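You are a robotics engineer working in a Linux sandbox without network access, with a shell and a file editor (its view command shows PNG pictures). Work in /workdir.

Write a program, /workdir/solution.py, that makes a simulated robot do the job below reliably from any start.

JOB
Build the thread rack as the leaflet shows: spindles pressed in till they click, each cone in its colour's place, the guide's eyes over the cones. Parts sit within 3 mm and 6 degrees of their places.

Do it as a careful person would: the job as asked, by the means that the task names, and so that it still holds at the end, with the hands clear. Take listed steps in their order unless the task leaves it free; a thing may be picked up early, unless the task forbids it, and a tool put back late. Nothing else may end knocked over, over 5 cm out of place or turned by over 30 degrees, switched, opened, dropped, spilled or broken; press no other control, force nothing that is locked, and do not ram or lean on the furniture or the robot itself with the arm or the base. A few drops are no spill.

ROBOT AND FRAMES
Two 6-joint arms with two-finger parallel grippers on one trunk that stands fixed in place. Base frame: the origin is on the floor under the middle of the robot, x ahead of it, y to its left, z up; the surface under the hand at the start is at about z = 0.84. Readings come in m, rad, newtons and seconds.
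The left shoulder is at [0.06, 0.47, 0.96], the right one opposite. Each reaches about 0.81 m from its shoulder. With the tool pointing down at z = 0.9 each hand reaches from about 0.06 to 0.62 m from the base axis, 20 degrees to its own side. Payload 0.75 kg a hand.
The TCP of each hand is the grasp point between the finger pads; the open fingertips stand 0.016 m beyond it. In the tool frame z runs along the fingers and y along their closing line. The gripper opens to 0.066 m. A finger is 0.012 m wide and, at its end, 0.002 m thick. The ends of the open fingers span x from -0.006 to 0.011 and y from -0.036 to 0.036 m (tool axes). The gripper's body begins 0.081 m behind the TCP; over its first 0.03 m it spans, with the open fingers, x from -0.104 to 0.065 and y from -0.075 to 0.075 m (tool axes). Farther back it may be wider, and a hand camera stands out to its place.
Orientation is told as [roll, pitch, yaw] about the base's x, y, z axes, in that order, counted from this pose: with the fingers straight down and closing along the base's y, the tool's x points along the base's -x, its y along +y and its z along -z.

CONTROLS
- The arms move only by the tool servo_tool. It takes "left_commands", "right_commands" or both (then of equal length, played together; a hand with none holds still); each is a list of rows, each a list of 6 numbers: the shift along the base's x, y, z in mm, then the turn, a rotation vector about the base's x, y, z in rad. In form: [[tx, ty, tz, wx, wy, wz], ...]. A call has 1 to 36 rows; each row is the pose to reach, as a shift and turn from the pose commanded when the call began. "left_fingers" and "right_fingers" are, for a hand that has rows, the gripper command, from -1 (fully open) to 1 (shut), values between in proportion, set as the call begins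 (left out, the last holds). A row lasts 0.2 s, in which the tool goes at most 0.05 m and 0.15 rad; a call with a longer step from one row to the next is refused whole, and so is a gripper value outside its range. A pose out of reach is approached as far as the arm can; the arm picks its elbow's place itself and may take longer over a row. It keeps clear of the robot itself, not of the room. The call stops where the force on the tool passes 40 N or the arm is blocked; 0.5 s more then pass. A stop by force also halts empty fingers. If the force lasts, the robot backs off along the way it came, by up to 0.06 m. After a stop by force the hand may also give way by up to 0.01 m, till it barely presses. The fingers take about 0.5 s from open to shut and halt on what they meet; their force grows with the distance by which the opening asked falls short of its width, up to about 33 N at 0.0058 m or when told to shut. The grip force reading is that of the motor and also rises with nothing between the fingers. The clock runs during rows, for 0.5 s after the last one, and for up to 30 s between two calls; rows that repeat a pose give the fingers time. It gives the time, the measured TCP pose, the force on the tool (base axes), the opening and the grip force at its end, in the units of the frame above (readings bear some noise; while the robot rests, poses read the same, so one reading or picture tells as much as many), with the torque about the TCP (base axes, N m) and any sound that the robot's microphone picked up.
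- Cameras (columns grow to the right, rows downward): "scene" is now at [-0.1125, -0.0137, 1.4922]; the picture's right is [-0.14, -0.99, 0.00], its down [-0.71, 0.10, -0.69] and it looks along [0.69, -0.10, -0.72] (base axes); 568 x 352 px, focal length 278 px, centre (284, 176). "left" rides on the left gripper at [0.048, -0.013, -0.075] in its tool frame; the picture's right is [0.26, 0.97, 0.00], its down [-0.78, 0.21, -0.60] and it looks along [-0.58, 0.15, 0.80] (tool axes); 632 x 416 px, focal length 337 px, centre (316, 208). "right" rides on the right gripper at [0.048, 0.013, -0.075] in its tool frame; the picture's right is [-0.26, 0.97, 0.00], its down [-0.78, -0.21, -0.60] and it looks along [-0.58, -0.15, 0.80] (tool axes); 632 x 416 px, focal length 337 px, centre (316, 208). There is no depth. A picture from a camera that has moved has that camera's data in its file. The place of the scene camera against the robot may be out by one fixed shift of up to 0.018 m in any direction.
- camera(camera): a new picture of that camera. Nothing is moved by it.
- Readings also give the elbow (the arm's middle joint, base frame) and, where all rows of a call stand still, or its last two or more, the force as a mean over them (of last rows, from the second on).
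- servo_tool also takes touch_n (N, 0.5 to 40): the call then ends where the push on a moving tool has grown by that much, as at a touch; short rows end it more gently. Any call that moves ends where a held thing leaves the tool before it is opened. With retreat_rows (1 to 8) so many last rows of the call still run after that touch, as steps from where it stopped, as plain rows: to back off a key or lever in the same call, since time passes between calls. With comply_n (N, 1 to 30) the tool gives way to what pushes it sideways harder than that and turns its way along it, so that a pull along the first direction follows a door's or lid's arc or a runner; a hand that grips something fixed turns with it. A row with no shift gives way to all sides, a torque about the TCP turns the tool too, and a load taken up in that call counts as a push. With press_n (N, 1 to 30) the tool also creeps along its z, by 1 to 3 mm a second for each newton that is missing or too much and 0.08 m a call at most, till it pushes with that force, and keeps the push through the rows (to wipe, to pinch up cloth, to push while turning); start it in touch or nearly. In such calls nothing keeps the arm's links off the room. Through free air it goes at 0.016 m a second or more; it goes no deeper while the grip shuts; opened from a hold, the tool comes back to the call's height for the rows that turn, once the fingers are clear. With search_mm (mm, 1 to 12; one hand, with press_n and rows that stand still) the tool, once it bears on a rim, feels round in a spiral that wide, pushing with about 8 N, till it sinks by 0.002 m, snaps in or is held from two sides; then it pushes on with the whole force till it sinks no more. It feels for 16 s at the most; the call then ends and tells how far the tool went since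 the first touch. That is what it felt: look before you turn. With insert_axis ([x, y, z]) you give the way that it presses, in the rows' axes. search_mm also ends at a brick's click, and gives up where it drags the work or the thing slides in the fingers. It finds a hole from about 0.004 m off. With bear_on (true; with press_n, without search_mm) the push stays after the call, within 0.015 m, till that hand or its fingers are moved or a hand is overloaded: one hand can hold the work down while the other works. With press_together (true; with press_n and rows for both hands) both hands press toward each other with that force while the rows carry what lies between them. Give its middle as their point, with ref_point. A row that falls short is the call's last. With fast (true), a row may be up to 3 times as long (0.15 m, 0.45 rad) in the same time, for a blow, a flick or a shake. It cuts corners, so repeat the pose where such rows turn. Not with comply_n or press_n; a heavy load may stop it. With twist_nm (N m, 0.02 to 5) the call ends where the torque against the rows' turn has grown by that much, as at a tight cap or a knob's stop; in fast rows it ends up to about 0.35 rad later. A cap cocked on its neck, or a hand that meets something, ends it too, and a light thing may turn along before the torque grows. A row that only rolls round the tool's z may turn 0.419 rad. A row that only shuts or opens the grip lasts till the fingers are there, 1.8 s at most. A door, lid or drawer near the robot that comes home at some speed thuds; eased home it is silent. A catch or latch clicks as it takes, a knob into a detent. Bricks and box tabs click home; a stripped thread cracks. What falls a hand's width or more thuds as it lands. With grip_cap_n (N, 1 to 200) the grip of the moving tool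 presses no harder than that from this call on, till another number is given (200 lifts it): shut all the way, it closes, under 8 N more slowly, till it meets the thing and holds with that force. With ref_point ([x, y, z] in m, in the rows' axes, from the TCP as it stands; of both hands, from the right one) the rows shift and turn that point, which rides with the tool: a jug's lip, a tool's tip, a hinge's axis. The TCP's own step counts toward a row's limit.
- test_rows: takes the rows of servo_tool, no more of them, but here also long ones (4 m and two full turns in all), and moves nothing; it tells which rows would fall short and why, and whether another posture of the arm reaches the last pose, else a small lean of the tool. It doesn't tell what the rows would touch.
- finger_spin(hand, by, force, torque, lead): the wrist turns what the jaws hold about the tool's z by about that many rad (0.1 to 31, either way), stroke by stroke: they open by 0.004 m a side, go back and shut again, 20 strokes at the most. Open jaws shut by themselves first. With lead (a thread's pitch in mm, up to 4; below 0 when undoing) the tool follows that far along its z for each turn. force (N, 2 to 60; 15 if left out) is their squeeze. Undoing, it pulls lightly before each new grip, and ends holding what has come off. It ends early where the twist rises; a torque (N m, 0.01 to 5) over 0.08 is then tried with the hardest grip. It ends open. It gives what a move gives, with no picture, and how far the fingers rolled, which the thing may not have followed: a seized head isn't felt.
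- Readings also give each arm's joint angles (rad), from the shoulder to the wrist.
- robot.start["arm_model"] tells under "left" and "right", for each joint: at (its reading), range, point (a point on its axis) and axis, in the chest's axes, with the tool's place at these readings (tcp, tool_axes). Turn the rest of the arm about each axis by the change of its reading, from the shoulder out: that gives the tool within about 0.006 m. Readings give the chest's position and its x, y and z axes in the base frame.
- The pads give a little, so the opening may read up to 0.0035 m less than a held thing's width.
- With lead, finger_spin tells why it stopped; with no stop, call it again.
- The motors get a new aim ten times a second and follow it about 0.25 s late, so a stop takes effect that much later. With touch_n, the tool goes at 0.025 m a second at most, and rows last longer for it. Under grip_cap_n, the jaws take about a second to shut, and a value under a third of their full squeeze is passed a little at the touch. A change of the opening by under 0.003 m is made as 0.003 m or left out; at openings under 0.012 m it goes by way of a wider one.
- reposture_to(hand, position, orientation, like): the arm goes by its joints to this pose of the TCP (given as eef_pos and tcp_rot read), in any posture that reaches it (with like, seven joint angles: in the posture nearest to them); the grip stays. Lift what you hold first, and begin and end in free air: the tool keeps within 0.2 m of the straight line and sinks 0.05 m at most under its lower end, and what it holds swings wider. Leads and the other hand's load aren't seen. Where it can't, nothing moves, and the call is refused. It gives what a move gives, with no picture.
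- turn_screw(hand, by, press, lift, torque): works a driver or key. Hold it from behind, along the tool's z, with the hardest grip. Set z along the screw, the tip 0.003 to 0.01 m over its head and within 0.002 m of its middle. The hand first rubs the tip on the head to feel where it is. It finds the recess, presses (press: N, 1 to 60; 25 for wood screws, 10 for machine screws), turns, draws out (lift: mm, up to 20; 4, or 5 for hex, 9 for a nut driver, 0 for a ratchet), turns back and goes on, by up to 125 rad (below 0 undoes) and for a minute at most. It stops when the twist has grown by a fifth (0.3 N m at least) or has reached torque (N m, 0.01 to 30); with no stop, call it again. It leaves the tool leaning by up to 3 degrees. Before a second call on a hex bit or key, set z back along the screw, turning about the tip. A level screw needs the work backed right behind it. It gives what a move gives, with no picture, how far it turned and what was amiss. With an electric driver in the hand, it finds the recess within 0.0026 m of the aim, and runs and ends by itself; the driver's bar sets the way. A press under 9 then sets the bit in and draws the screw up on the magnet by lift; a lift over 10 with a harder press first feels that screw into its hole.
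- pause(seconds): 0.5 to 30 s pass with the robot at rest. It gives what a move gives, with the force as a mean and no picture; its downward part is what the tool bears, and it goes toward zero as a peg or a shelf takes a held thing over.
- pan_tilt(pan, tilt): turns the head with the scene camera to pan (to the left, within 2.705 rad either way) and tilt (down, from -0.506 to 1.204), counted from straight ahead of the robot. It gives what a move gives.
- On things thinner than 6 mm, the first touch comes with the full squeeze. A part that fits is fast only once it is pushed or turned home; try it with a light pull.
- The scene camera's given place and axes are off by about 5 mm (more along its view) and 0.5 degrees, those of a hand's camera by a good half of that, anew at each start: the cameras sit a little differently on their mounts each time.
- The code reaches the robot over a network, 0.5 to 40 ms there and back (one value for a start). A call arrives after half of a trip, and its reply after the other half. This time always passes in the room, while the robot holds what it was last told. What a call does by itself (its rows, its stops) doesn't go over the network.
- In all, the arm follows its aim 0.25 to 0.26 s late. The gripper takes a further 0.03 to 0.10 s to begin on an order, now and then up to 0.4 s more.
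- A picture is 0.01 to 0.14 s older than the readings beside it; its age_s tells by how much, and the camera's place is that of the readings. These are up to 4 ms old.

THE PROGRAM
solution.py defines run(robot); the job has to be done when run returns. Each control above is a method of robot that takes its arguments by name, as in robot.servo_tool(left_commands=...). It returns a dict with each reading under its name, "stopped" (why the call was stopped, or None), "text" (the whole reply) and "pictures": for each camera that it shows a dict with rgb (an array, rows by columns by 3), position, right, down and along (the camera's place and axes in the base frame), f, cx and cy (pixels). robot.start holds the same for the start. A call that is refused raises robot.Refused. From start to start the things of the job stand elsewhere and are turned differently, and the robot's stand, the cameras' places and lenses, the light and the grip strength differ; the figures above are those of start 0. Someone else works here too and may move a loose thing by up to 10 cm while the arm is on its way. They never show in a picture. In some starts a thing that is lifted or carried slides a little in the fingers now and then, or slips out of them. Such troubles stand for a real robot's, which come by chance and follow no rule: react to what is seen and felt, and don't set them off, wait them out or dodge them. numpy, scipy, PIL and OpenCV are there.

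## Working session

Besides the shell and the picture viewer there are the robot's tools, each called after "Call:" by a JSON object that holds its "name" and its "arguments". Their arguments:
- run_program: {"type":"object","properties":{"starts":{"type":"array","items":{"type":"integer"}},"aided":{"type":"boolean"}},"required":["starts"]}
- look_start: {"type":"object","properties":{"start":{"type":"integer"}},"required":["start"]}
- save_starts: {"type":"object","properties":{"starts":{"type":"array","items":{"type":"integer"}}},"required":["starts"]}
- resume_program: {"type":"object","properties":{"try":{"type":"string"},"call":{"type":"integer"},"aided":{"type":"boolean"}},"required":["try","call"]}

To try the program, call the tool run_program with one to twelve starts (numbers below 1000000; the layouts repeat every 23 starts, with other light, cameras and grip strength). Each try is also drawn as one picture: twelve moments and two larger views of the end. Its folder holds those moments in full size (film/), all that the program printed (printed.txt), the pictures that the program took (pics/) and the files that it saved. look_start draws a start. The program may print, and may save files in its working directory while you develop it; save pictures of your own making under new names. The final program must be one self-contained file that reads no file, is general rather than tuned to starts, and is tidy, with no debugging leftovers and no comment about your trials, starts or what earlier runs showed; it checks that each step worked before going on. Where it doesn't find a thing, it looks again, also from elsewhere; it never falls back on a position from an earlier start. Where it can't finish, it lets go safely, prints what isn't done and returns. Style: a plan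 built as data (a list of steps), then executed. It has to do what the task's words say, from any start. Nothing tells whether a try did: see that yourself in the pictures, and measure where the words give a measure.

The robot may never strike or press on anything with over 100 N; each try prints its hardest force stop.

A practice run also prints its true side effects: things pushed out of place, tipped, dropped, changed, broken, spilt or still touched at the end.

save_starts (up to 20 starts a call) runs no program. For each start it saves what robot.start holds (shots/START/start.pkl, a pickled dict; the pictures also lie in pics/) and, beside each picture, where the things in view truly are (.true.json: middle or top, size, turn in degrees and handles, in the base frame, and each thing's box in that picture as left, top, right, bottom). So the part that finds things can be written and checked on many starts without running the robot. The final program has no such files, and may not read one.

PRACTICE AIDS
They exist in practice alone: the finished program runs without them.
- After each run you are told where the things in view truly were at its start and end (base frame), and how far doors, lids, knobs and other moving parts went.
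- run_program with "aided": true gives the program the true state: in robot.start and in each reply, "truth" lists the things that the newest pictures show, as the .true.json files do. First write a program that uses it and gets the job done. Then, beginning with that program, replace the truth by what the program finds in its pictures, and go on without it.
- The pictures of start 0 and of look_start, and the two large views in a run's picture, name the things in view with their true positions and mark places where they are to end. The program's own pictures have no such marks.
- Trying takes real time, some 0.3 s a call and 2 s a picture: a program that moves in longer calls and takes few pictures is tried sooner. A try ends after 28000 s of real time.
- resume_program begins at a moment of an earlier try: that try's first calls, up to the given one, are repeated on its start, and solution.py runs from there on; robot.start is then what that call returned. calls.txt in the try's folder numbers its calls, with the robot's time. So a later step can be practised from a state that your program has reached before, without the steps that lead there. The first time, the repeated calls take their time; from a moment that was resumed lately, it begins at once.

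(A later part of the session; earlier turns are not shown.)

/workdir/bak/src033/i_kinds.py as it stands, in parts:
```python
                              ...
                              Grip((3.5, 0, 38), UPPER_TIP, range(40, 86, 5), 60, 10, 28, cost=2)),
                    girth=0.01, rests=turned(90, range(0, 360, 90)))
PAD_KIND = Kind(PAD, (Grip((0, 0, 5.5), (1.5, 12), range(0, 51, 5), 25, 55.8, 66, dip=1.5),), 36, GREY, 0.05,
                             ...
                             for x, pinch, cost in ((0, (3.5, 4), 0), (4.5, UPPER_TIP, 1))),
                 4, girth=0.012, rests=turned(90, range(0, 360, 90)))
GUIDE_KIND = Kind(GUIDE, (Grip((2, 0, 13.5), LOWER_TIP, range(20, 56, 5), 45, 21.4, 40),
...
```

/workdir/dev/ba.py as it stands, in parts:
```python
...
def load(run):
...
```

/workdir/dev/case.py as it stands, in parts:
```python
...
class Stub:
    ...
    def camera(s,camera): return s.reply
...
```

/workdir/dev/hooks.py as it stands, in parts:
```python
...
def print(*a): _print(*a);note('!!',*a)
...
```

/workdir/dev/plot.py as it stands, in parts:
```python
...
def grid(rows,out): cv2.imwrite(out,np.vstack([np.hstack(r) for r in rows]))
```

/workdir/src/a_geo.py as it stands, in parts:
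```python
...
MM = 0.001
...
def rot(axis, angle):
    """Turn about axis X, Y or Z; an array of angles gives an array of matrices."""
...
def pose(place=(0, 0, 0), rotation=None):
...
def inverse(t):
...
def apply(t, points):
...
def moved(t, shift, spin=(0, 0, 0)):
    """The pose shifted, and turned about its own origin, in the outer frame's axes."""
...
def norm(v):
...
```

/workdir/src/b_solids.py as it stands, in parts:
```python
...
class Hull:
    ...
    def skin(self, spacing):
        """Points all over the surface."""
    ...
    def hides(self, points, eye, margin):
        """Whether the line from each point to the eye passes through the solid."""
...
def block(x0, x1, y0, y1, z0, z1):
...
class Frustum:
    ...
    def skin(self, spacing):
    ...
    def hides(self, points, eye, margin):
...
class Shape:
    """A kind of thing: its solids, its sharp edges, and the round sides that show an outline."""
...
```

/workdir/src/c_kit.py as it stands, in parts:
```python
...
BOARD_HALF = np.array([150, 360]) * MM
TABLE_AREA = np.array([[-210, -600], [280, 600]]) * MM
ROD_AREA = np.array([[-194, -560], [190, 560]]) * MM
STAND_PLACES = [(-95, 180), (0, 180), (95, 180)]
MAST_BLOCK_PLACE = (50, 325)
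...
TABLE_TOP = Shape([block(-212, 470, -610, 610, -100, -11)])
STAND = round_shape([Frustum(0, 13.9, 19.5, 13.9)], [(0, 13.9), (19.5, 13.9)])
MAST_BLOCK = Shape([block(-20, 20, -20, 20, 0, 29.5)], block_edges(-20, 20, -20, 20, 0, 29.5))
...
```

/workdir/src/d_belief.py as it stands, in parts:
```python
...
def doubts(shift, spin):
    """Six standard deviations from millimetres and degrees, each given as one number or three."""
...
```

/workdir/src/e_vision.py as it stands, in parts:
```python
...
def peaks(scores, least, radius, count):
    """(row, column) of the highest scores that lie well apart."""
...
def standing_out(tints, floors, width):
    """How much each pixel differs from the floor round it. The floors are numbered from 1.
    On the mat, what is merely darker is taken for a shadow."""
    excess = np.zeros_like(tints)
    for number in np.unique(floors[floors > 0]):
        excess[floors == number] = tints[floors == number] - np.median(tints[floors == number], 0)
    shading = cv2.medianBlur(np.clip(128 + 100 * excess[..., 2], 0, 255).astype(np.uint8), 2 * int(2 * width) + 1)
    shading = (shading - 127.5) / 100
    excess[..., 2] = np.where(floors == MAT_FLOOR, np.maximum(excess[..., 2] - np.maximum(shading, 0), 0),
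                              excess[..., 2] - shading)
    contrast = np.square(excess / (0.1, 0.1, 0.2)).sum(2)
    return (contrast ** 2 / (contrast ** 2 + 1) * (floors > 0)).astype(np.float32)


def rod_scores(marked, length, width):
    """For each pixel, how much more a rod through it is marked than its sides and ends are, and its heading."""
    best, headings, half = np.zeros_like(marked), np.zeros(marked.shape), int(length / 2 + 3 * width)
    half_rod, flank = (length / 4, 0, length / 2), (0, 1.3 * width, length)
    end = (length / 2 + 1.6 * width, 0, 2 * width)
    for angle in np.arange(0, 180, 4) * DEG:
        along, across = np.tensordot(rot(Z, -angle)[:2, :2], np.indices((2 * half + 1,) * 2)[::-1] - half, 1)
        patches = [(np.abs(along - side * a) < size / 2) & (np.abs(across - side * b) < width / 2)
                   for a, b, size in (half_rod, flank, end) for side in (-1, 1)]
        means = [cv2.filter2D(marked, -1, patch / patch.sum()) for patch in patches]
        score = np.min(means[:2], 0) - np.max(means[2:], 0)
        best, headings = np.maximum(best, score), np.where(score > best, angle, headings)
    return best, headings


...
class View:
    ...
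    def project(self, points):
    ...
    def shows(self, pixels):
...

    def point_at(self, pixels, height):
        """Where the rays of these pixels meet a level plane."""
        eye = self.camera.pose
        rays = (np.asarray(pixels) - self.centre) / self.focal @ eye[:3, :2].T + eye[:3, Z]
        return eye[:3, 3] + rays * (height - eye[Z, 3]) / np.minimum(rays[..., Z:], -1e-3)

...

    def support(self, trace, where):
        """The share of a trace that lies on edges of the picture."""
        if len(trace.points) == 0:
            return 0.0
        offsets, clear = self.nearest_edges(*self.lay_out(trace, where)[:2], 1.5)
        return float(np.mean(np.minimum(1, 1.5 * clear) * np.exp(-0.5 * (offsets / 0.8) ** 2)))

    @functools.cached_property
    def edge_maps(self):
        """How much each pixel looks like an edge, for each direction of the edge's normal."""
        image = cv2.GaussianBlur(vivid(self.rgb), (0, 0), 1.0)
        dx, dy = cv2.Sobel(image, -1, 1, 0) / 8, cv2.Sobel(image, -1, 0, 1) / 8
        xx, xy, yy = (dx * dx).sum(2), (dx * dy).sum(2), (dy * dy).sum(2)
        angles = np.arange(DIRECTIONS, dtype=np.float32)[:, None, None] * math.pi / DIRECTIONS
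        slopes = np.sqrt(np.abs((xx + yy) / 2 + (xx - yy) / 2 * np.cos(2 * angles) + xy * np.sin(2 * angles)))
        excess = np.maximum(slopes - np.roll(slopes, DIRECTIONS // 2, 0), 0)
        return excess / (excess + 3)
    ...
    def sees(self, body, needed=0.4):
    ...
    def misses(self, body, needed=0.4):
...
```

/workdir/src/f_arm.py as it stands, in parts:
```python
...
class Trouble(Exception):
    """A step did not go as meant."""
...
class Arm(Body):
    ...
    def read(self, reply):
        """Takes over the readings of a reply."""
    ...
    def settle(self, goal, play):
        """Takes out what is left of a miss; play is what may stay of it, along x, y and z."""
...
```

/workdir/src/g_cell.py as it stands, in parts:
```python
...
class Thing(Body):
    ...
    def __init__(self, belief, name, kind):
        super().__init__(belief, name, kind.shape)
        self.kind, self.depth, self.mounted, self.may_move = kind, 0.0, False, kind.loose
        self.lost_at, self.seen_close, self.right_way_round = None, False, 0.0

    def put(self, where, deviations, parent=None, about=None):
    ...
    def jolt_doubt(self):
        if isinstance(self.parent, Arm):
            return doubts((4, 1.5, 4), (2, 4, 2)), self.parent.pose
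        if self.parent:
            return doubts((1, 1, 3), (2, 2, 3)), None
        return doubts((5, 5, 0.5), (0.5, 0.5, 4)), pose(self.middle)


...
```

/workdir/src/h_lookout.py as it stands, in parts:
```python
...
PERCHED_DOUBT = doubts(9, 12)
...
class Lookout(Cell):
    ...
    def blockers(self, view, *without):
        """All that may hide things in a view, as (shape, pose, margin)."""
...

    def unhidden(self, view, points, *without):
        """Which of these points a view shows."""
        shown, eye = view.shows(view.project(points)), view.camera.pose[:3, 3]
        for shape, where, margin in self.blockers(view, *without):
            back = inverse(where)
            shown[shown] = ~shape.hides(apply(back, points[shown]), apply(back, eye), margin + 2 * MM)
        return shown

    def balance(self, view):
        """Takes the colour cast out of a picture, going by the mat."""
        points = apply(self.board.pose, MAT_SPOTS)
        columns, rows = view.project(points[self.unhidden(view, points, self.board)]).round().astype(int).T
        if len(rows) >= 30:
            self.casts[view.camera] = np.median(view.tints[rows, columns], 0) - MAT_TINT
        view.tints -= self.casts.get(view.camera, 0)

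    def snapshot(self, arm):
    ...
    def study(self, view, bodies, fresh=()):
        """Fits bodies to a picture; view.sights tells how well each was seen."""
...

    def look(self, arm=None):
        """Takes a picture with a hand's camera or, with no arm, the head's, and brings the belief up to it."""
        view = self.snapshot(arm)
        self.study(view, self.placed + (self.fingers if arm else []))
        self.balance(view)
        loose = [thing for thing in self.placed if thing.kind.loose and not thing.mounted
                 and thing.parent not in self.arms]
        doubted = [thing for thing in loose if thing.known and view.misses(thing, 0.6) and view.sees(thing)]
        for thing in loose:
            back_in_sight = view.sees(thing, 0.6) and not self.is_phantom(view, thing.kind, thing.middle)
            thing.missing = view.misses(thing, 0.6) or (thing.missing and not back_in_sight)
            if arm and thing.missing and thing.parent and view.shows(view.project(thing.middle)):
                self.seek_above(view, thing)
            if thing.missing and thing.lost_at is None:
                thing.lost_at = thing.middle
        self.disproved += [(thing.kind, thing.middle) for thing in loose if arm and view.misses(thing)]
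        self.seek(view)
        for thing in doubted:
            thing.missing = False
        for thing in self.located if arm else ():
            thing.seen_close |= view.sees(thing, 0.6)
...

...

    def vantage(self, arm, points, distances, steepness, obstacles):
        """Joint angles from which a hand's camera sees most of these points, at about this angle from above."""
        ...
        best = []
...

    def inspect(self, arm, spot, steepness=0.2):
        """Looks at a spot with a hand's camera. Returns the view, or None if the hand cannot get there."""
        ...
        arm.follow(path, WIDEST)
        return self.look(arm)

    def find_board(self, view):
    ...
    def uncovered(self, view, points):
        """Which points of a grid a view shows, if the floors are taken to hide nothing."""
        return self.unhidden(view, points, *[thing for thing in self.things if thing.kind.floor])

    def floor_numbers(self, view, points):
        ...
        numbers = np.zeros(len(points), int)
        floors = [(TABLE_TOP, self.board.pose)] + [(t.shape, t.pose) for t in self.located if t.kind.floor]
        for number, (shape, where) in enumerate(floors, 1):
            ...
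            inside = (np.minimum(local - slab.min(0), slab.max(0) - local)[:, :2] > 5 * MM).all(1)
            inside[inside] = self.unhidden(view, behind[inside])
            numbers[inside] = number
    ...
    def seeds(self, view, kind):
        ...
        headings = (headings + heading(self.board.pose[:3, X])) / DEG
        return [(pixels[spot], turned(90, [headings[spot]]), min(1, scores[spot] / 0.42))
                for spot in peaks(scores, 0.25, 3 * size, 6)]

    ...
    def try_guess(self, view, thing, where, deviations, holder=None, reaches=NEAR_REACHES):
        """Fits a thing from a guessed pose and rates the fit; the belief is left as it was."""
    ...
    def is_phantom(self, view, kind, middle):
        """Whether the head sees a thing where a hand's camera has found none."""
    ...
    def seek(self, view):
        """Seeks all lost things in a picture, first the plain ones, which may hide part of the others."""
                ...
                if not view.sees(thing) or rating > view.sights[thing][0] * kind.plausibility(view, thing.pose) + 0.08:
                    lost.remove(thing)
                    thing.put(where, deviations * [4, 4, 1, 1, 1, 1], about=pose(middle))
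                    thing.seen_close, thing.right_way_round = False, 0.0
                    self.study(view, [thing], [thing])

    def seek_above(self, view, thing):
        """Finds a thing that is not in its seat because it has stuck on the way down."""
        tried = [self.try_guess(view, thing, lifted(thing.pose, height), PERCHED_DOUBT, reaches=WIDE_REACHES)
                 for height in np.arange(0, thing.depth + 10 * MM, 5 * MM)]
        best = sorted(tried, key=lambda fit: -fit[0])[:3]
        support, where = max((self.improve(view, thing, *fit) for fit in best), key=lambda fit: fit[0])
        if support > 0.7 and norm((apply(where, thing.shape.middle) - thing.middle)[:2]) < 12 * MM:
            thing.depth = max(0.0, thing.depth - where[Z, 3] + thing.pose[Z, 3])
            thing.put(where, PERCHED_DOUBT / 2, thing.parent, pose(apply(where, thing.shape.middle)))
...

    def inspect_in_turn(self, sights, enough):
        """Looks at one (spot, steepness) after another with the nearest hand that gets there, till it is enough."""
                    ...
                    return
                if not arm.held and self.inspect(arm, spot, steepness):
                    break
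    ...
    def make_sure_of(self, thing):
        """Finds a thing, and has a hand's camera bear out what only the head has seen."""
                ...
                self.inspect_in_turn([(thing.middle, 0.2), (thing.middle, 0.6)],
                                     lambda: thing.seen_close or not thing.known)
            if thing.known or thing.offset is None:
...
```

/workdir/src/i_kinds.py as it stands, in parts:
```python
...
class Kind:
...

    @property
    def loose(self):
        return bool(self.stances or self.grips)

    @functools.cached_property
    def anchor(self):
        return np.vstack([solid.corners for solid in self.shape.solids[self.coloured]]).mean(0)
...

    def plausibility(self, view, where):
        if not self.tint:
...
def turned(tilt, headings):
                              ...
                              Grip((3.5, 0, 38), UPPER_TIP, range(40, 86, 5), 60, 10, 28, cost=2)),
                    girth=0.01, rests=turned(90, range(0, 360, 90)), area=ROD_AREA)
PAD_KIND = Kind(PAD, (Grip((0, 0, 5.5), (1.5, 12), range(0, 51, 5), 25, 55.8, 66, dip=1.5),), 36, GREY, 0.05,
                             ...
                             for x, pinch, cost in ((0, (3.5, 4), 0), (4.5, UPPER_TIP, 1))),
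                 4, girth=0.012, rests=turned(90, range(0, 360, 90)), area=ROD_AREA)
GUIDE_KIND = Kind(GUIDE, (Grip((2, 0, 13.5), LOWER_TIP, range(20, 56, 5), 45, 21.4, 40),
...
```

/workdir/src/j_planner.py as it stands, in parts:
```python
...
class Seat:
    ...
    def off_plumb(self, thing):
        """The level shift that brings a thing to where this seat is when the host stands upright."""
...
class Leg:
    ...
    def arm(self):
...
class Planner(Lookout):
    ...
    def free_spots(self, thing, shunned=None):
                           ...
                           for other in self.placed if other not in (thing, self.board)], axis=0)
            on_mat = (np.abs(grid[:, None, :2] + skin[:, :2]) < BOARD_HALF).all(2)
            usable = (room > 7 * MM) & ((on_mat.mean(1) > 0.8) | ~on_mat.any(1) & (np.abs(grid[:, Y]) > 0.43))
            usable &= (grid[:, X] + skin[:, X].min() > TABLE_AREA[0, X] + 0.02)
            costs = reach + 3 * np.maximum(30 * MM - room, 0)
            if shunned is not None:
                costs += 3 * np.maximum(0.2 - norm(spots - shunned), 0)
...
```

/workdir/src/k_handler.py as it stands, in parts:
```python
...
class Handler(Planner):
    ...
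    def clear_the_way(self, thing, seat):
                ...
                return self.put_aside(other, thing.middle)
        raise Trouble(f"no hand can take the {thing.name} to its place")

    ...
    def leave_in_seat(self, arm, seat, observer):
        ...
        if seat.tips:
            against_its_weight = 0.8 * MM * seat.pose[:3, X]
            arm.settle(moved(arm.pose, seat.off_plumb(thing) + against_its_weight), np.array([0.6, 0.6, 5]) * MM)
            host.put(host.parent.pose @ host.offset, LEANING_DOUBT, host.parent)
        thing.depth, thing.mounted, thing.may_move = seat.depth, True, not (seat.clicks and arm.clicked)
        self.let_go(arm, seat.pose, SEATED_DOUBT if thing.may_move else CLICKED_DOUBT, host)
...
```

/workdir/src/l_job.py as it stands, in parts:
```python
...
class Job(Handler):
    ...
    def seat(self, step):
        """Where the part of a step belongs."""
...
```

View /workdir/v/a.png

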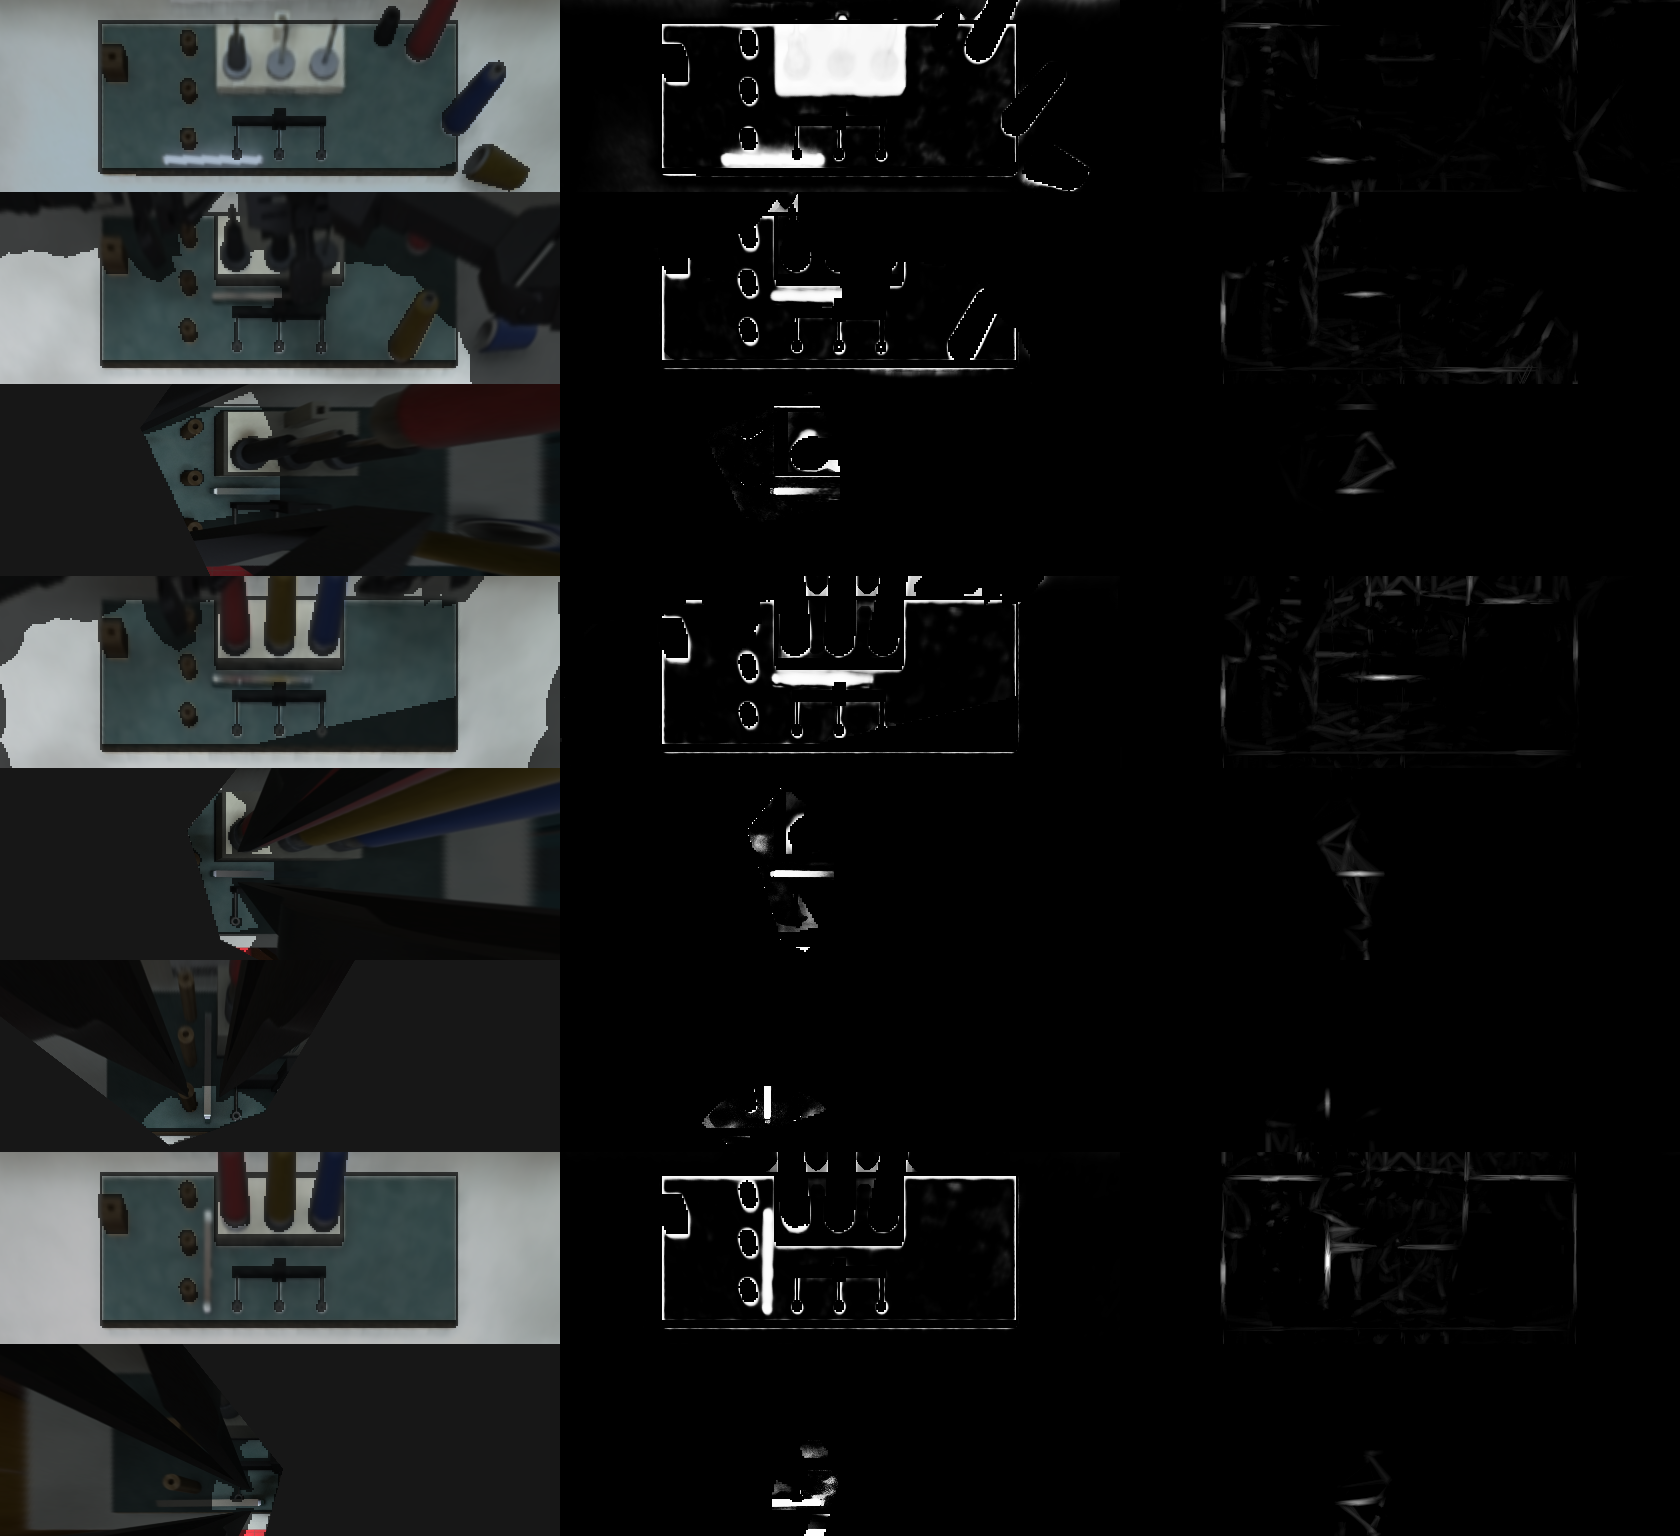

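```bash
cd /workdir && cat > dev/ed.py <<'E'
def sub(p,a,b):
    p='/workdir/'+p;s=open(p).read();assert s.count(a)==1,(p,a,s.count(a));open(p,'w').write(s.replace(a,b))
E
python3 - <<'E'
exec(open('dev/ed.py').read())
sub('src/e_vision.py','''    excess = np.zeros_like(tints)
''','''    floors = floors * (ndimage.minimum_filter(floors, 5) == ndimage.maximum_filter(floors, 5))
    excess = np.zeros_like(tints)
''')
sub('src/e_vision.py','(0, 1.3 * width, length)','(0, 1.6 * width, length)')
sub('src/h_lookout.py','min(1, scores[spot] / 0.42))\n                for spot in peaks(scores, 0.25, 3 * size, 6)]','min(1, scores[spot] / 0.55))\n                for spot in peaks(scores, 0.3, 3 * size, 6)]')
E
cd dev; export OMP_NUM_THREADS=1 OPENBLAS_NUM_THREADS=1; python3 v14.py mast 033_start75:440,676 031_start43:465,539 033_start54:702,706 030_start43:713,718 030_start52:657 2>&1 | tail -12;  python3 v14.py spindle 029_start29:23,30,68,75,100,143 028_start29:62 031_start56:272 2>&1 | tail -12
```

```text
033_start75 440 scene 1.1s [('0.54', -128, 140), ('0.27', -126, 176), ('0.18', -130, 104)]
033_start75 676 scene 1.2s [('0.51', -128, 144), ('0.32', 188, -162), ('0.25', 160, -224), ('0.20', -130, 108), ('0.19', -130, 180)]
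031_start43 465 scene 1.2s [('0.61', -16, 70), ('0.30', -18, 106), ('0.26', -14, 34), ('0.23', -172, -158), ('0.19', 176, 108)]
031_start43 539 left 1.2s [('0.35', -24, 96)]
033_start54 702 scene 1.2s [('0.84', -16, 38), ('0.37', -14, 74), ('0.34', -14, 2), ('0.20', 158, -6), ('0.19', 160, 30)]
033_start54 706 left 1.1s [('0.47', -22, 86), ('0.19', -24, 50)]
030_start43 713 left 1.1s [('0.32', -100, 144)]
030_start43 719 scene 1.2s [('0.95', -30, 144), ('0.47', -66, 148), ('0.38', 6, 140), ('0.25', 134, 244), ('0.15', -102, 146)]
030_start52 656 right 1.1s [('0.33', -128, 72), ('0.22', -186, 56), ('0.18', -126, 108), ('0.15', -194, 114)]
029_start29 23 left 1.0s [('0.60', -110, 62), ('0.35', -56, 72)]
029_start29 34 left 1.0s [('0.76', -56, 48), ('0.60', -110, 60), ('0.21', -62, 12)]
029_start29 68 left 1.0s [('0.84', -180, 130), ('0.67', -108, 56), ('0.62', -56, 56), ('0.36', -90, 88), ('0.30', -178, 94)]
029_start29 79 left 1.0s [('0.72', 58, -26), ('0.60', -108, 54), ('0.40', -192, 2), ('0.35', -194, 106), ('0.34', 56, -62)]
029_start29 96 right 1.0s []
029_start29 143 right 1.0s [('0.64', -120, -436), ('0.35', -26, -384)]
028_start29 62 left 1.0s [('0.80', -180, 128), ('0.49', 108, 72), ('0.36', -178, 164), ('0.33', -178, 92), ('0.24', -130, 84)]
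031_start56 272 left 1.0s [('0.32', -132, 14)]
```

View /workdir/v/a.png

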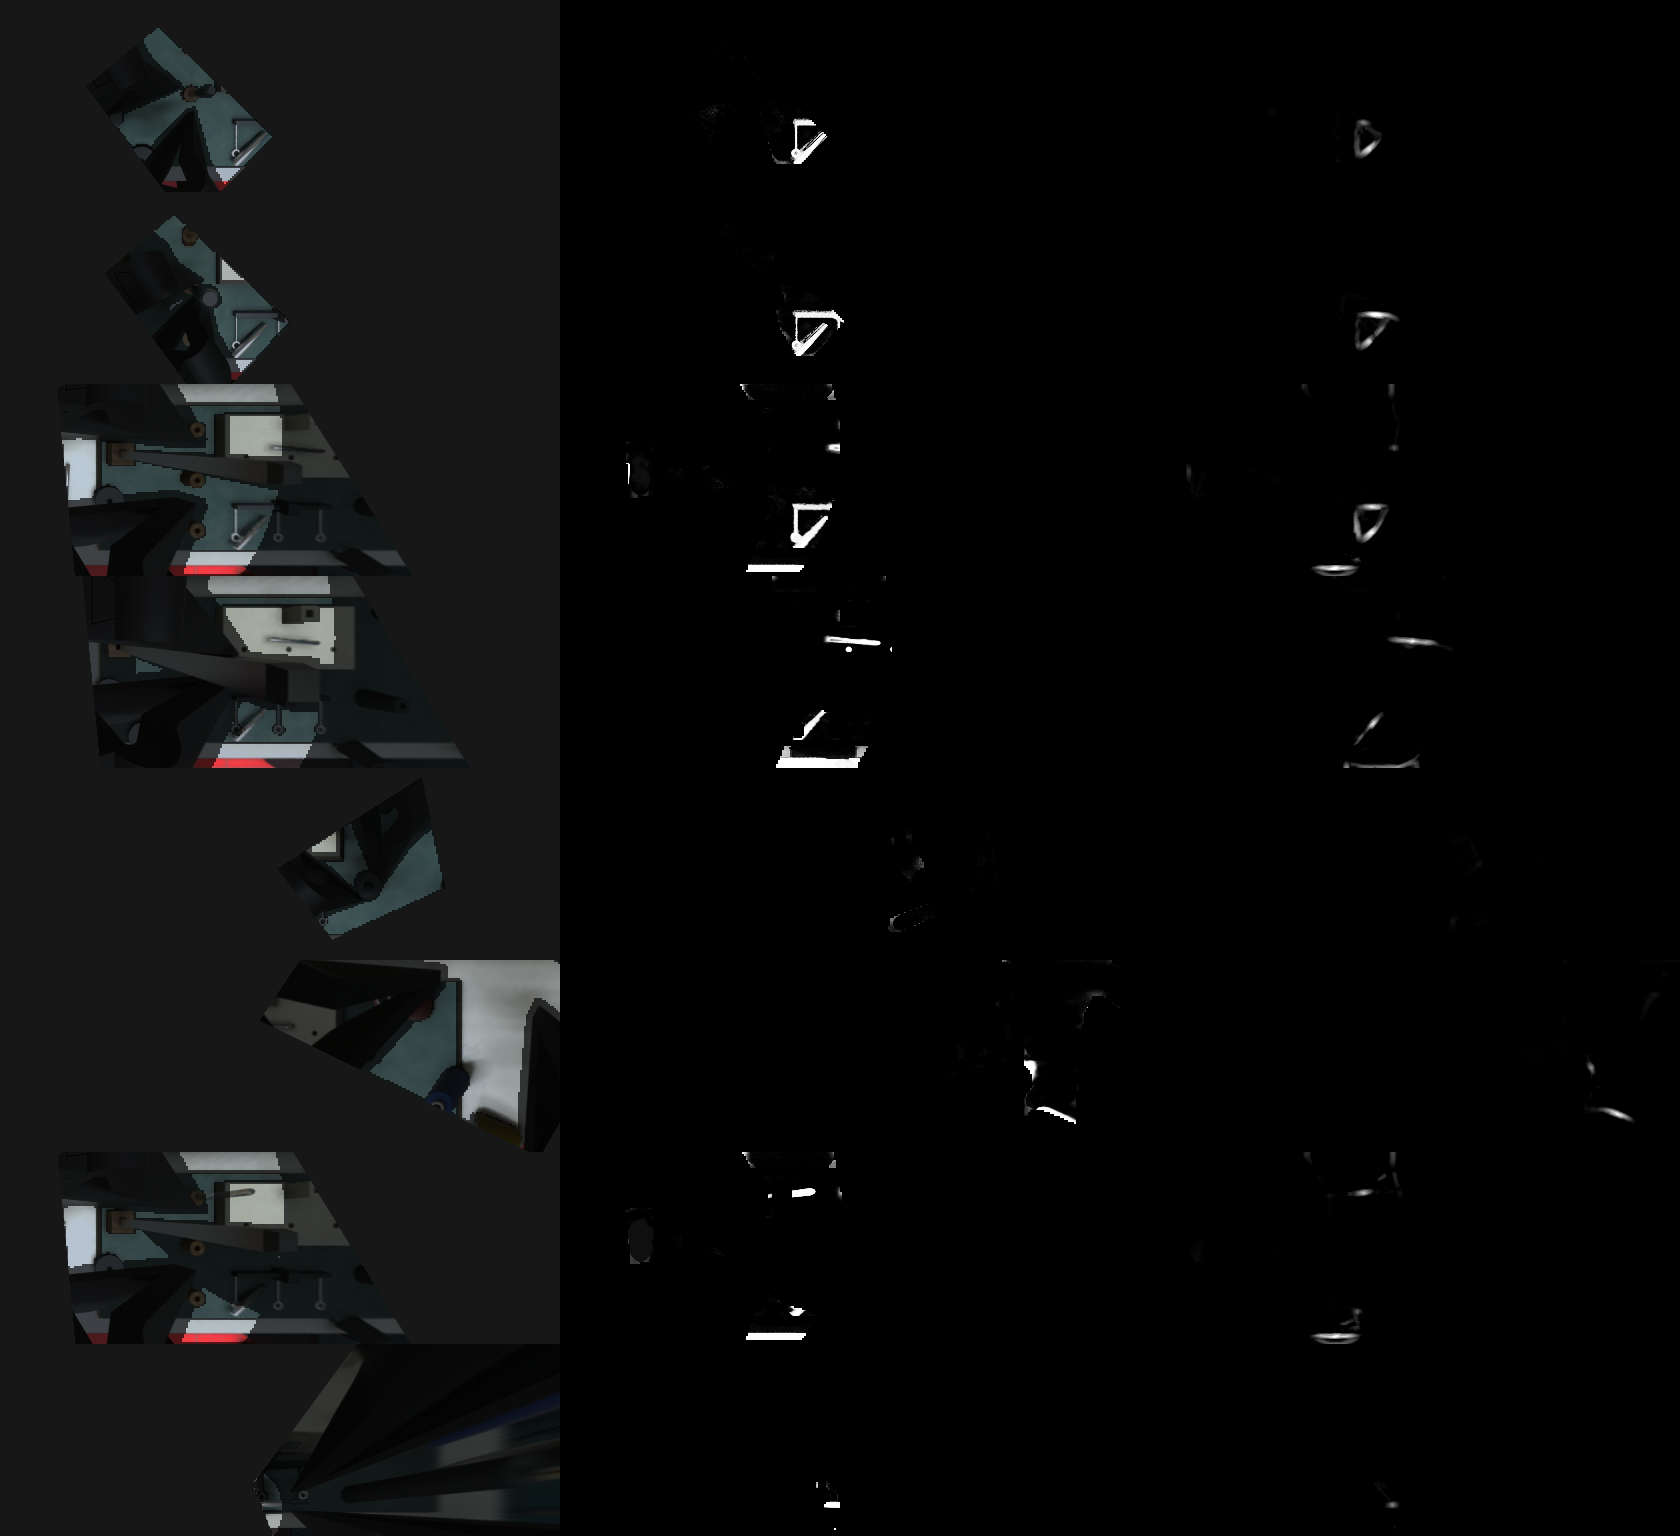

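```bash
cd /workdir && cat > dev/moved.py <<'E'
import pickle,glob,os,sys,re,numpy as np
for d in sorted(glob.glob('/workdir/runs/03[0-9]*')):
    if not os.path.exists(d+'/log.pkl'): continue
    L=pickle.load(open(d+'/log.pkl','rb'));txt=open(d+'/detail.txt').read();last={}
    gr=[(int(m[1]),m[2],m[3]) for m in re.finditer(r'> grasp #(\d+) \S+ (\w+) (.*?) w',txt)]
    steps=[(int(m[1]),m[2]) for m in re.finditer(r'== call (\d+) t=\d+ (\D+)',txt)]
    seen=[]
    for n,(nm,k,r) in enumerate(L):
        if nm!='camera' or not r.get('truth'): continue
        for x in r['truth']:
            if 'board' in x['name']: continue
            c=np.array(x['centre'])
            if c[2]>.915 or any(a==x['name'] and np.linalg.norm(c-b)<.012 for a,b in seen): continue
            if n>25:
                g=[q for q in gr if q[0]<=n and q[1]=='True'];st=[s for s in steps if s[0]<n]
                held=g and st and g[-1][0]>st[-1][0] and g[-1][2].split()[-1][:3] in x['name']
                if not held and np.linalg.norm(c[:2]-np.array([b for a,b in seen if 'base' in a][0])[:2])>.1 or 'base' in x['name']:
                    print(d.split('/')[-1],n,x['name'],c.round(3),'after',st[-1][1].strip() if st else '','| next grasp',[q for q in gr if q[0]>=n][:1])
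            seen.append((x['name'],c))
E
python3 dev/moved.py | cut -c1-170 | head -70
```

```text
030_start30 219 cone pad [0.407 0.257 0.855] after spindle left [- | next grasp [(220, 'False', 'pad')]
030_start30 222 cone pad [0.425 0.247 0.855] after spindle left [- | next grasp [(229, 'True', 'pad')]
030_start35 353 thread guide [ 0.4   -0.148  0.862] after pad left [ | next grasp [(360, 'True', 'holder')]
030_start39 197 thread guide [ 0.385 -0.126  0.862] after spindle left [ | next grasp [(204, 'True', 'pad')]
031_start38 330 thread guide [ 0.396 -0.029  0.862] after pad left [- | next grasp [(337, 'True', 'holder')]
031_start43 516 cone of thread [ 0.563 -0.29   0.904] after holder right [ | next grasp [(517, 'False', 'red cone')]
031_start49 213 cone pad [0.52  0.459 0.844] after pad right [ | next grasp [(214, 'False', 'pad')]
031_start56 201 thread rack base [ 0.508 -0.091  0.88 ] after spindle right [ | next grasp [(241, 'True', 'spindle')]
031_start56 228 thread rack base [ 0.497 -0.091  0.873] after spindle right [ | next grasp [(241, 'True', 'spindle')]
031_start65 239 cone pad [0.554 0.222 0.844] after pad right [- | next grasp [(240, 'False', 'pad')]
033_start53 603 cone of thread [ 0.62  -0.222  0.904] after holder right [ | next grasp [(604, 'False', 'red cone')]
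033_start58 329 cone holder [ 0.37  -0.41   0.869] after pad left [ | next grasp [(330, 'False', 'holder')]
```

```bash
cd /workdir && python3 - <<'E'
exec(open('dev/ed.py').read())
sub('src/c_kit.py','ROD_AREA = np.array([[-194, -560], [190, 560]]) * MM\n','')
sub('src/c_kit.py','STAND = round_shape','BARE_TABLE = Shape([block(-190, 195, -570, 570, -100, -11)])\nSTAND = round_shape')
sub('src/i_kinds.py','girth=0.01, rests=turned(90, range(0, 360, 90)), area=ROD_AREA)','girth=0.01, rests=turned(90, range(0, 360, 90)))')
sub('src/i_kinds.py','girth=0.012, rests=turned(90, range(0, 360, 90)), area=ROD_AREA)','girth=0.012, rests=turned(90, range(0, 360, 90)))')
sub('src/i_kinds.py','''    @functools.cached_property
    def anchor''','''    @property
    def rod(self):
        return self.loose and not self.stances

    @functools.cached_property
    def anchor''')
H='src/h_lookout.py'
sub(H,'''    def unhidden(self, view, points, *without):
        """Which of these points a view shows."""
        shown, eye = view.shows(view.project(points)), view.camera.pose[:3, 3]
        for shape, where, margin in self.blockers(view, *without):
            back = inverse(where)
            shown[shown] = ~shape.hides(apply(back, points[shown]), apply(back, eye), margin + 2 * MM)
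        return shown

''','')
sub('src/e_vision.py','''    def point_at(self''','''    def unhidden(self, points, blockers):
        """Which of these points are in the picture and well clear of the blockers (shape, pose, margin)."""
        shown, eye = self.shows(self.project(points)), self.camera.pose[:3, 3]
        for shape, where, margin in blockers:
            back = inverse(where)
            shown[shown] = ~shape.hides(apply(back, points[shown]), apply(back, eye), margin + 2 * MM)
        return shown

    def point_at(self''')
sub(H,'''        columns, rows = view.project(points[self.unhidden(view, points, self.board)]).round().astype(int).T
''','''        points = points[view.unhidden(points, self.blockers(view, self.board))]
        columns, rows = view.project(points).round().astype(int).T
''')
sub(H,'return self.unhidden(view, points, *[thing for thing in self.things if thing.kind.floor])','return view.unhidden(points, self.blockers(view, *[thing for thing in self.things if thing.kind.floor]))')
sub(H,'''        floors = [(TABLE_TOP, self.board.pose)] +''','''        blockers = self.blockers(view) + [(t.shape, t.pose, 0) for t in self.placed if t.missing and not t.kind.rod]
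        floors = [(BARE_TABLE, self.board.pose)] +''')
sub(H,'self.unhidden(view, behind[inside])','view.unhidden(behind[inside], blockers)')
s=open('/workdir/'+H).read()
old=s[s.index('    def look(self'):s.index('    def vantage(')]
new='''    def look(self, arm=None, wanted=None):
        """Takes a picture with a hand's camera or, with no arm, the head's, and brings the belief up to it.
        Shiny rods often show badly, so only a wanted one can be missed."""
        view = self.snapshot(arm)
        self.study(view, self.placed + (self.fingers if arm else []))
        self.balance(view)
        loose = [thing for thing in self.placed if thing.kind.loose and not thing.mounted
                 and thing.parent not in self.arms and (thing is wanted or thing.missing or not thing.kind.rod)]
        doubted = [thing for thing in loose if thing.known and view.misses(thing, 0.6) and view.sees(thing)]
        for thing in loose:
            self.review(view, thing)
        self.disproved += [(thing.kind, thing.middle) for thing in loose if arm and view.misses(thing)]
        self.seek(view)
        for thing in doubted:
            thing.missing = False
        for thing in self.located if arm else ():
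            thing.seen_close |= view.sees(thing, 0.6)
            if thing.parent is None and thing.right_way_round < math.inf and view.sees(thing):
                self.compare_ends(view, thing)
        return view

    def review(self, view, thing):
        """Notes whether a thing is missing from its place, or back in it."""
        needed = 0.45 if thing.kind.rod else 0.6
        if not thing.missing:
            thing.missing = view.misses(thing, needed)
        elif view.sees(thing, needed) and not self.is_phantom(view, thing.kind, thing.middle):
            thing.missing = False
        elif view.arm and thing.parent and view.shows(view.project(thing.middle)):
            self.seek_above(view, thing)
        if thing.missing and thing.lost_at is None:
            thing.lost_at = thing.middle

    def compare_ends(self, view, thing):
        """Takes a lying rod to be the other way round once the pictures, most of all the close ones, speak for it."""
        other_way = thing.kind.end_for_end(thing.pose)
        this, other = (self.try_guess(view, thing, where, PERCHED_DOUBT / 4)[0] for where in (thing.pose, other_way))
        thing.right_way_round += (this - other) / norm(thing.middle - view.camera.pose[:3, 3]) ** 2
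        if thing.right_way_round < 0:
            thing.right_way_round *= -1
            thing.put(other_way, PERCHED_DOUBT / 3, about=pose(thing.middle))
            self.study(view, [thing], [thing])

'''
open('/workdir/'+H,'w').write(s.replace(old,new))
sub('src/i_kinds.py','''    def plausibility(''','''    def end_for_end(self, where):
        return where @ pose(2 * self.shape.middle, rot(X, math.pi))

    def plausibility(''')
sub('src/g_cell.py','None, False, 0.0\n','None, False, math.inf\n')
sub(H,'''                    lost.remove(thing)
                    thing.put(where, deviations * [4, 4, 1, 1, 1, 1], about=pose(middle))
                    thing.seen_close, thing.right_way_round = False, 0.0
                    self.study(view, [thing], [thing])
''','''                    lost.remove(thing)
                    self.note_find(view, thing, where, deviations)

    def note_find(self, view, thing, where, deviations):
        """Takes a thing to be at a new pose. A rod that lies much as it did is the same way round as it was."""
        if thing.kind.rod:
            along = where[:3, Z] @ thing.pose[:3, Z]
            where = thing.kind.end_for_end(where) if along < 0 else where
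            thing.right_way_round = thing.right_way_round if abs(along) > 0.7 else 0.0
        thing.put(where, deviations * [4, 4, 1, 1, 1, 1], about=pose(apply(where, thing.shape.middle)))
        thing.seen_close = False
        self.study(view, [thing], [thing])
''')
sub(H,'''    def inspect(self, arm, spot, steepness=0.2):''','''    def inspect(self, arm, spot, steepness, wanted=None):''')
sub(H,'''        return self.look(arm)
''','''        return self.look(arm, wanted)
''')
sub(H,'def inspect_in_turn(self, sights, enough):','def inspect_in_turn(self, sights, enough, wanted=None):')
sub(H,'self.inspect(arm, spot, steepness):','self.inspect(arm, spot, steepness, wanted):')
sub(H,'lambda: thing.seen_close or not thing.known)','lambda: thing.seen_close or not thing.known, thing)')
K='src/k_handler.py'
sub(K,'''            self.look(arm)
            swung''','''            self.look(arm, thing)
            swung''')
sub(K,'''        raise Trouble(f"no hand can take the {thing.name} to its place")''','''        if thing.parent not in self.arms:
            thing.seen_close = False
            self.make_sure_of(thing)
        raise Trouble(f"no hand can take the {thing.name} to its place")''')
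sub(K,'''            against_its_weight = 0.8 * MM * seat.pose[:3, X]
            arm.settle(moved(arm.pose, seat.off_plumb(thing) + against_its_weight), np.array([0.6, 0.6, 5]) * MM)
''','''            toward_its_weight = -0.7 * MM * seat.pose[:3, X]
            arm.settle(moved(arm.pose, seat.off_plumb(thing) + toward_its_weight), np.array([0.6, 0.6, 5]) * MM)
''')
sub(K,'''        thing.depth, thing.mounted, thing.may_move = seat.depth''','''        for covered in self.things:
            covered.may_move &= not (covered.mounted and (covered.parent is host or covered is host))
        thing.depth, thing.mounted, thing.may_move = seat.depth''')
sub('src/g_cell.py','''            return doubts((1, 1, 3), (2, 2, 3)), None''','''            return doubts((1, 1, 3 if self.parent.kind.loose else 0.5), (2, 2, 3)), None''')
E
sed -n 1,60p dev/rel.py; grep -n "tips" -r src
```

```text
import pickle,numpy as np,sys,glob,re
np.set_printoptions(precision=0,suppress=True,linewidth=200,floatmode='fixed')
for f in sorted(glob.glob('/workdir/runs/%s*/detail.txt'%sys.argv[1])):
    L=pickle.load(open(f.replace('detail.txt','log.pkl'),'rb'))
    def st(k):
        T={x['name']:x for x in L[k][2].get('truth') or []}
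        return T.get('thread guide'),T.get('square mast'),T.get('thread rack base')
    b=None
    for k in range(1,len(L)):
        g,m,bb=st(k);b=bb or b
        if g and g['centre'][2]>1.05 and any('fingers' in a and v<.9 for a,v in L[k][1].items()) and m:
            h='right' if 'right_fingers' in L[k][1] else 'left'
            j=k-1
            while h+'_gripper_width' not in L[j][2]: j-=1
            if L[j][2][h+'_gripper_width']>.025 or not st(k-1)[0]: continue
            pad=[x['centre'] for x in L[k][2]['truth'] if x['name']=='cone pad']
            def s(k):
                g,m,_=st(k);c=np.array(b['centre'])*1000 if b else 0
                return 'g %s t%d y%d m %s t%d'%((np.array(g['centre'])*1000-c-[10.5,0,187]).round(),g['tilt'],g['yaw']+90,(np.array(m['centre'])*1000-c-[42,0,96]).round(),m['tilt']) if g and m else '?'
            print(f.split('/')[-2],k,h[0],s(k-1),' -> ',s(k),'' if s(k)==s(k+1) else ' -> '+s(k+1),np.array(L[j][2][h+'_force']))
src/k_handler.py:250:        if seat.tips:
src/l_job.py:83:            return Seat(self.mast, at(0, 0, 180.5), 19.5 * MM, 1.5 * MM, (6,), tips=True)
src/l_job.py:102:                if seat.tips:
src/j_planner.py:13:    and the forces to press it home with. A host that `tips` may be left leaning in its own seat."""
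src/j_planner.py:20:    tips: bool = False
```

```bash
cd /workdir && python3 - <<'E'
exec(open('dev/ed.py').read())
P='src/j_planner.py'
sub(P,'''            on_mat = (np.abs(grid[:, None, :2] + skin[:, :2]) < BOARD_HALF).all(2)
''','''            inside = (BOARD_HALF - np.abs(grid[:, None, :2] + skin[:, :2])).min(2)
            on_mat = inside > 0
''')
sub(P,'''            costs = reach + 3 * np.maximum(30 * MM - room, 0)
''','''            costs = reach + 4 * np.maximum(30 * MM - room, 0) + 2 * np.maximum(25 * MM - np.abs(inside).min(1), 0)
''')
E
cat dev/t3.py; cat dev/v8.py; cat dev/v11.py; grep -n "unhidden\|inspect(" dev/*.py | cut -c1-140
```

```text
exec(open('/workdir/dev/tw.py').read())
def show(l):
    if l.cost==np.inf: return 'NONE'
    h=l.hold
    return '%s%d/%d(%.1f)'%(l.arm.name[0].upper(),math.acos(-h.pose[2,2])/DEG+.5,h.grip.spot[2],l.cost)+('*' if h.pose[2,0]<-.01 else '')
for s in map(int,sys.argv[1:]):
    j=true_world(s);out=[];t0=time.time()
    for step in PLAN:
        seat=j.seat(step);ts=[t for t in j.things if t.name==step.part and t not in j.done.values()]
        ways=[(j.plan_legs(t,seat),t) for t in ts if t.known] if os.environ.get('ONLY',step.part)==step.part else []
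        legs,t=min(ways,key=lambda w:cost_of(w[0]),default=([],ts[0]));j.done[step]=t
        if legs: out.append(step.part[:3]+':'+'+'.join(map(show,legs)))
        t.put(seat.pose,doubts(0,0),seat.host)
    print(s,(j.board.pose[:2,3]*100).round(),'%.0fs'%(time.time()-t0),' '.join(out),flush=True)
exec(open('/workdir/dev/case.py').read())
# finder regression on survey pictures
for name in sys.argv[1:]:
    R=Run(name);end=min(R.marks);res=[];t0=time.time();tot=0
    for n in [n for n in sorted(R.looks) if n<=end][:6]+[end+1]:
        j,arm=R.job(n);v=j.snapshot(arm);j.study(v,j.placed+(j.fingers if arm else []));j.balance(v)
        b=[x for x in j.truth if 'board' in x['name']]
        if not b: continue
        sh=(j.board.pose[:3,3]-b[0]['centre'])*[1,1,0]
        vis={t:len(v.trace(t.shape,t.pose,j.blockers(v,t)).points) for t in j.located if t.kind.stances and v.sees(t,.7) and v.shows(v.project(t.middle))}
        old={t:t.middle for t in vis if vis[t]>.7*len(v.trace(t.shape,t.pose,[]).points) and t is not j.base}
        lost=[t for t in j.things if t.kind.stances and t is not j.base]
        for t in lost: t.offset=None;t.lost_at=None
        v.sights={};j.seek(v);c=v.camera.name[0]
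        for t in lost:
            if t.known:
                tr=[x for x in j.truth if x['name']==TRUE_NAMES[t.name.split()[-1]]];x=min(tr,key=lambda x:norm(t.middle-sh-x['centre'])) if tr else None
                if x is None or norm(t.middle-sh-x['centre'])>.012: res.append('%s%d FALSE %s%.2f%s'%(c,n,t.name[:3],v.sights[t][0],(t.middle*1000).round().astype(int)))
                elif abs(lean(t.pose)/DEG-x['tilt'])>10: res.append('%s%d tilt %s %.0f/%.0f'%(c,n,t.name[:3],lean(t.pose)/DEG,x['tilt']))
                else: tot+=1
        for o,m in old.items():
            if not any(t.known and t.kind is o.kind and norm(t.middle-m)<.015 for t in lost): res.append('%s%d miss %s'%(c,n,o.name[:3]))
        if c=='s': res+=['s-'+t.name[:3] for t in lost if not t.known]
    print(name[-2:],'%.0fs ok %d |'%(time.time()-t0,tot),' | '.join(res),flush=True)
exec(open('/workdir/dev/case.py').read())
# v11.py run n kind : candidates with all loose things lost
R=Run(sys.argv[1]);n=int(sys.argv[2]) if sys.argv[2]!='s' else min(R.marks)+1
j,arm=R.job(n);v=j.snapshot(arm);j.study(v,j.placed+(j.fingers if arm else []));j.balance(v);print(n,j.casts.values())
b=[x for x in j.truth if 'board' in x['name']];sh=(j.board.pose[:3,3]-b[0]['centre'])*[1,1,0]
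lost=[t for t in j.things if t.name==sys.argv[3]];k=lost[0].kind
for t in lost: t.offset=None;t.lost_at=None
print('true',[(((x['centre']+sh)*1000).round(),x['tilt']) for x in j.truth if x['name']==TRUE_NAMES[sys.argv[3].split()[-1]]])
print('seeds',[(v.point_at(s[0],BOARD_TOP+k.anchor[Z])*1000).round()[:2] for s in j.seeds(v,k)])
for r,w,d in j.candidates(v,lost): print('%.2f'%r,(apply(w,k.shape.middle)*1000).round(),'lean %.0f'%(lean(w)/DEG),'tint %.2f cred %.2f'%(v.tinted(k,w),j.credibility(v,k,w)))
v.sights={};j.seek(v);cv2.imwrite('/tmp/m.png',overlay(j,v,3))
dev/v13.py:32:                if not got and j.unhidden(v,np.array([x['centre']])+UP*.006).all(): print(name,n,v.camera.name,nm,'MISSED',flu
dev/x8.py:24:            if j.inspect(arm,spot,.3): break
```

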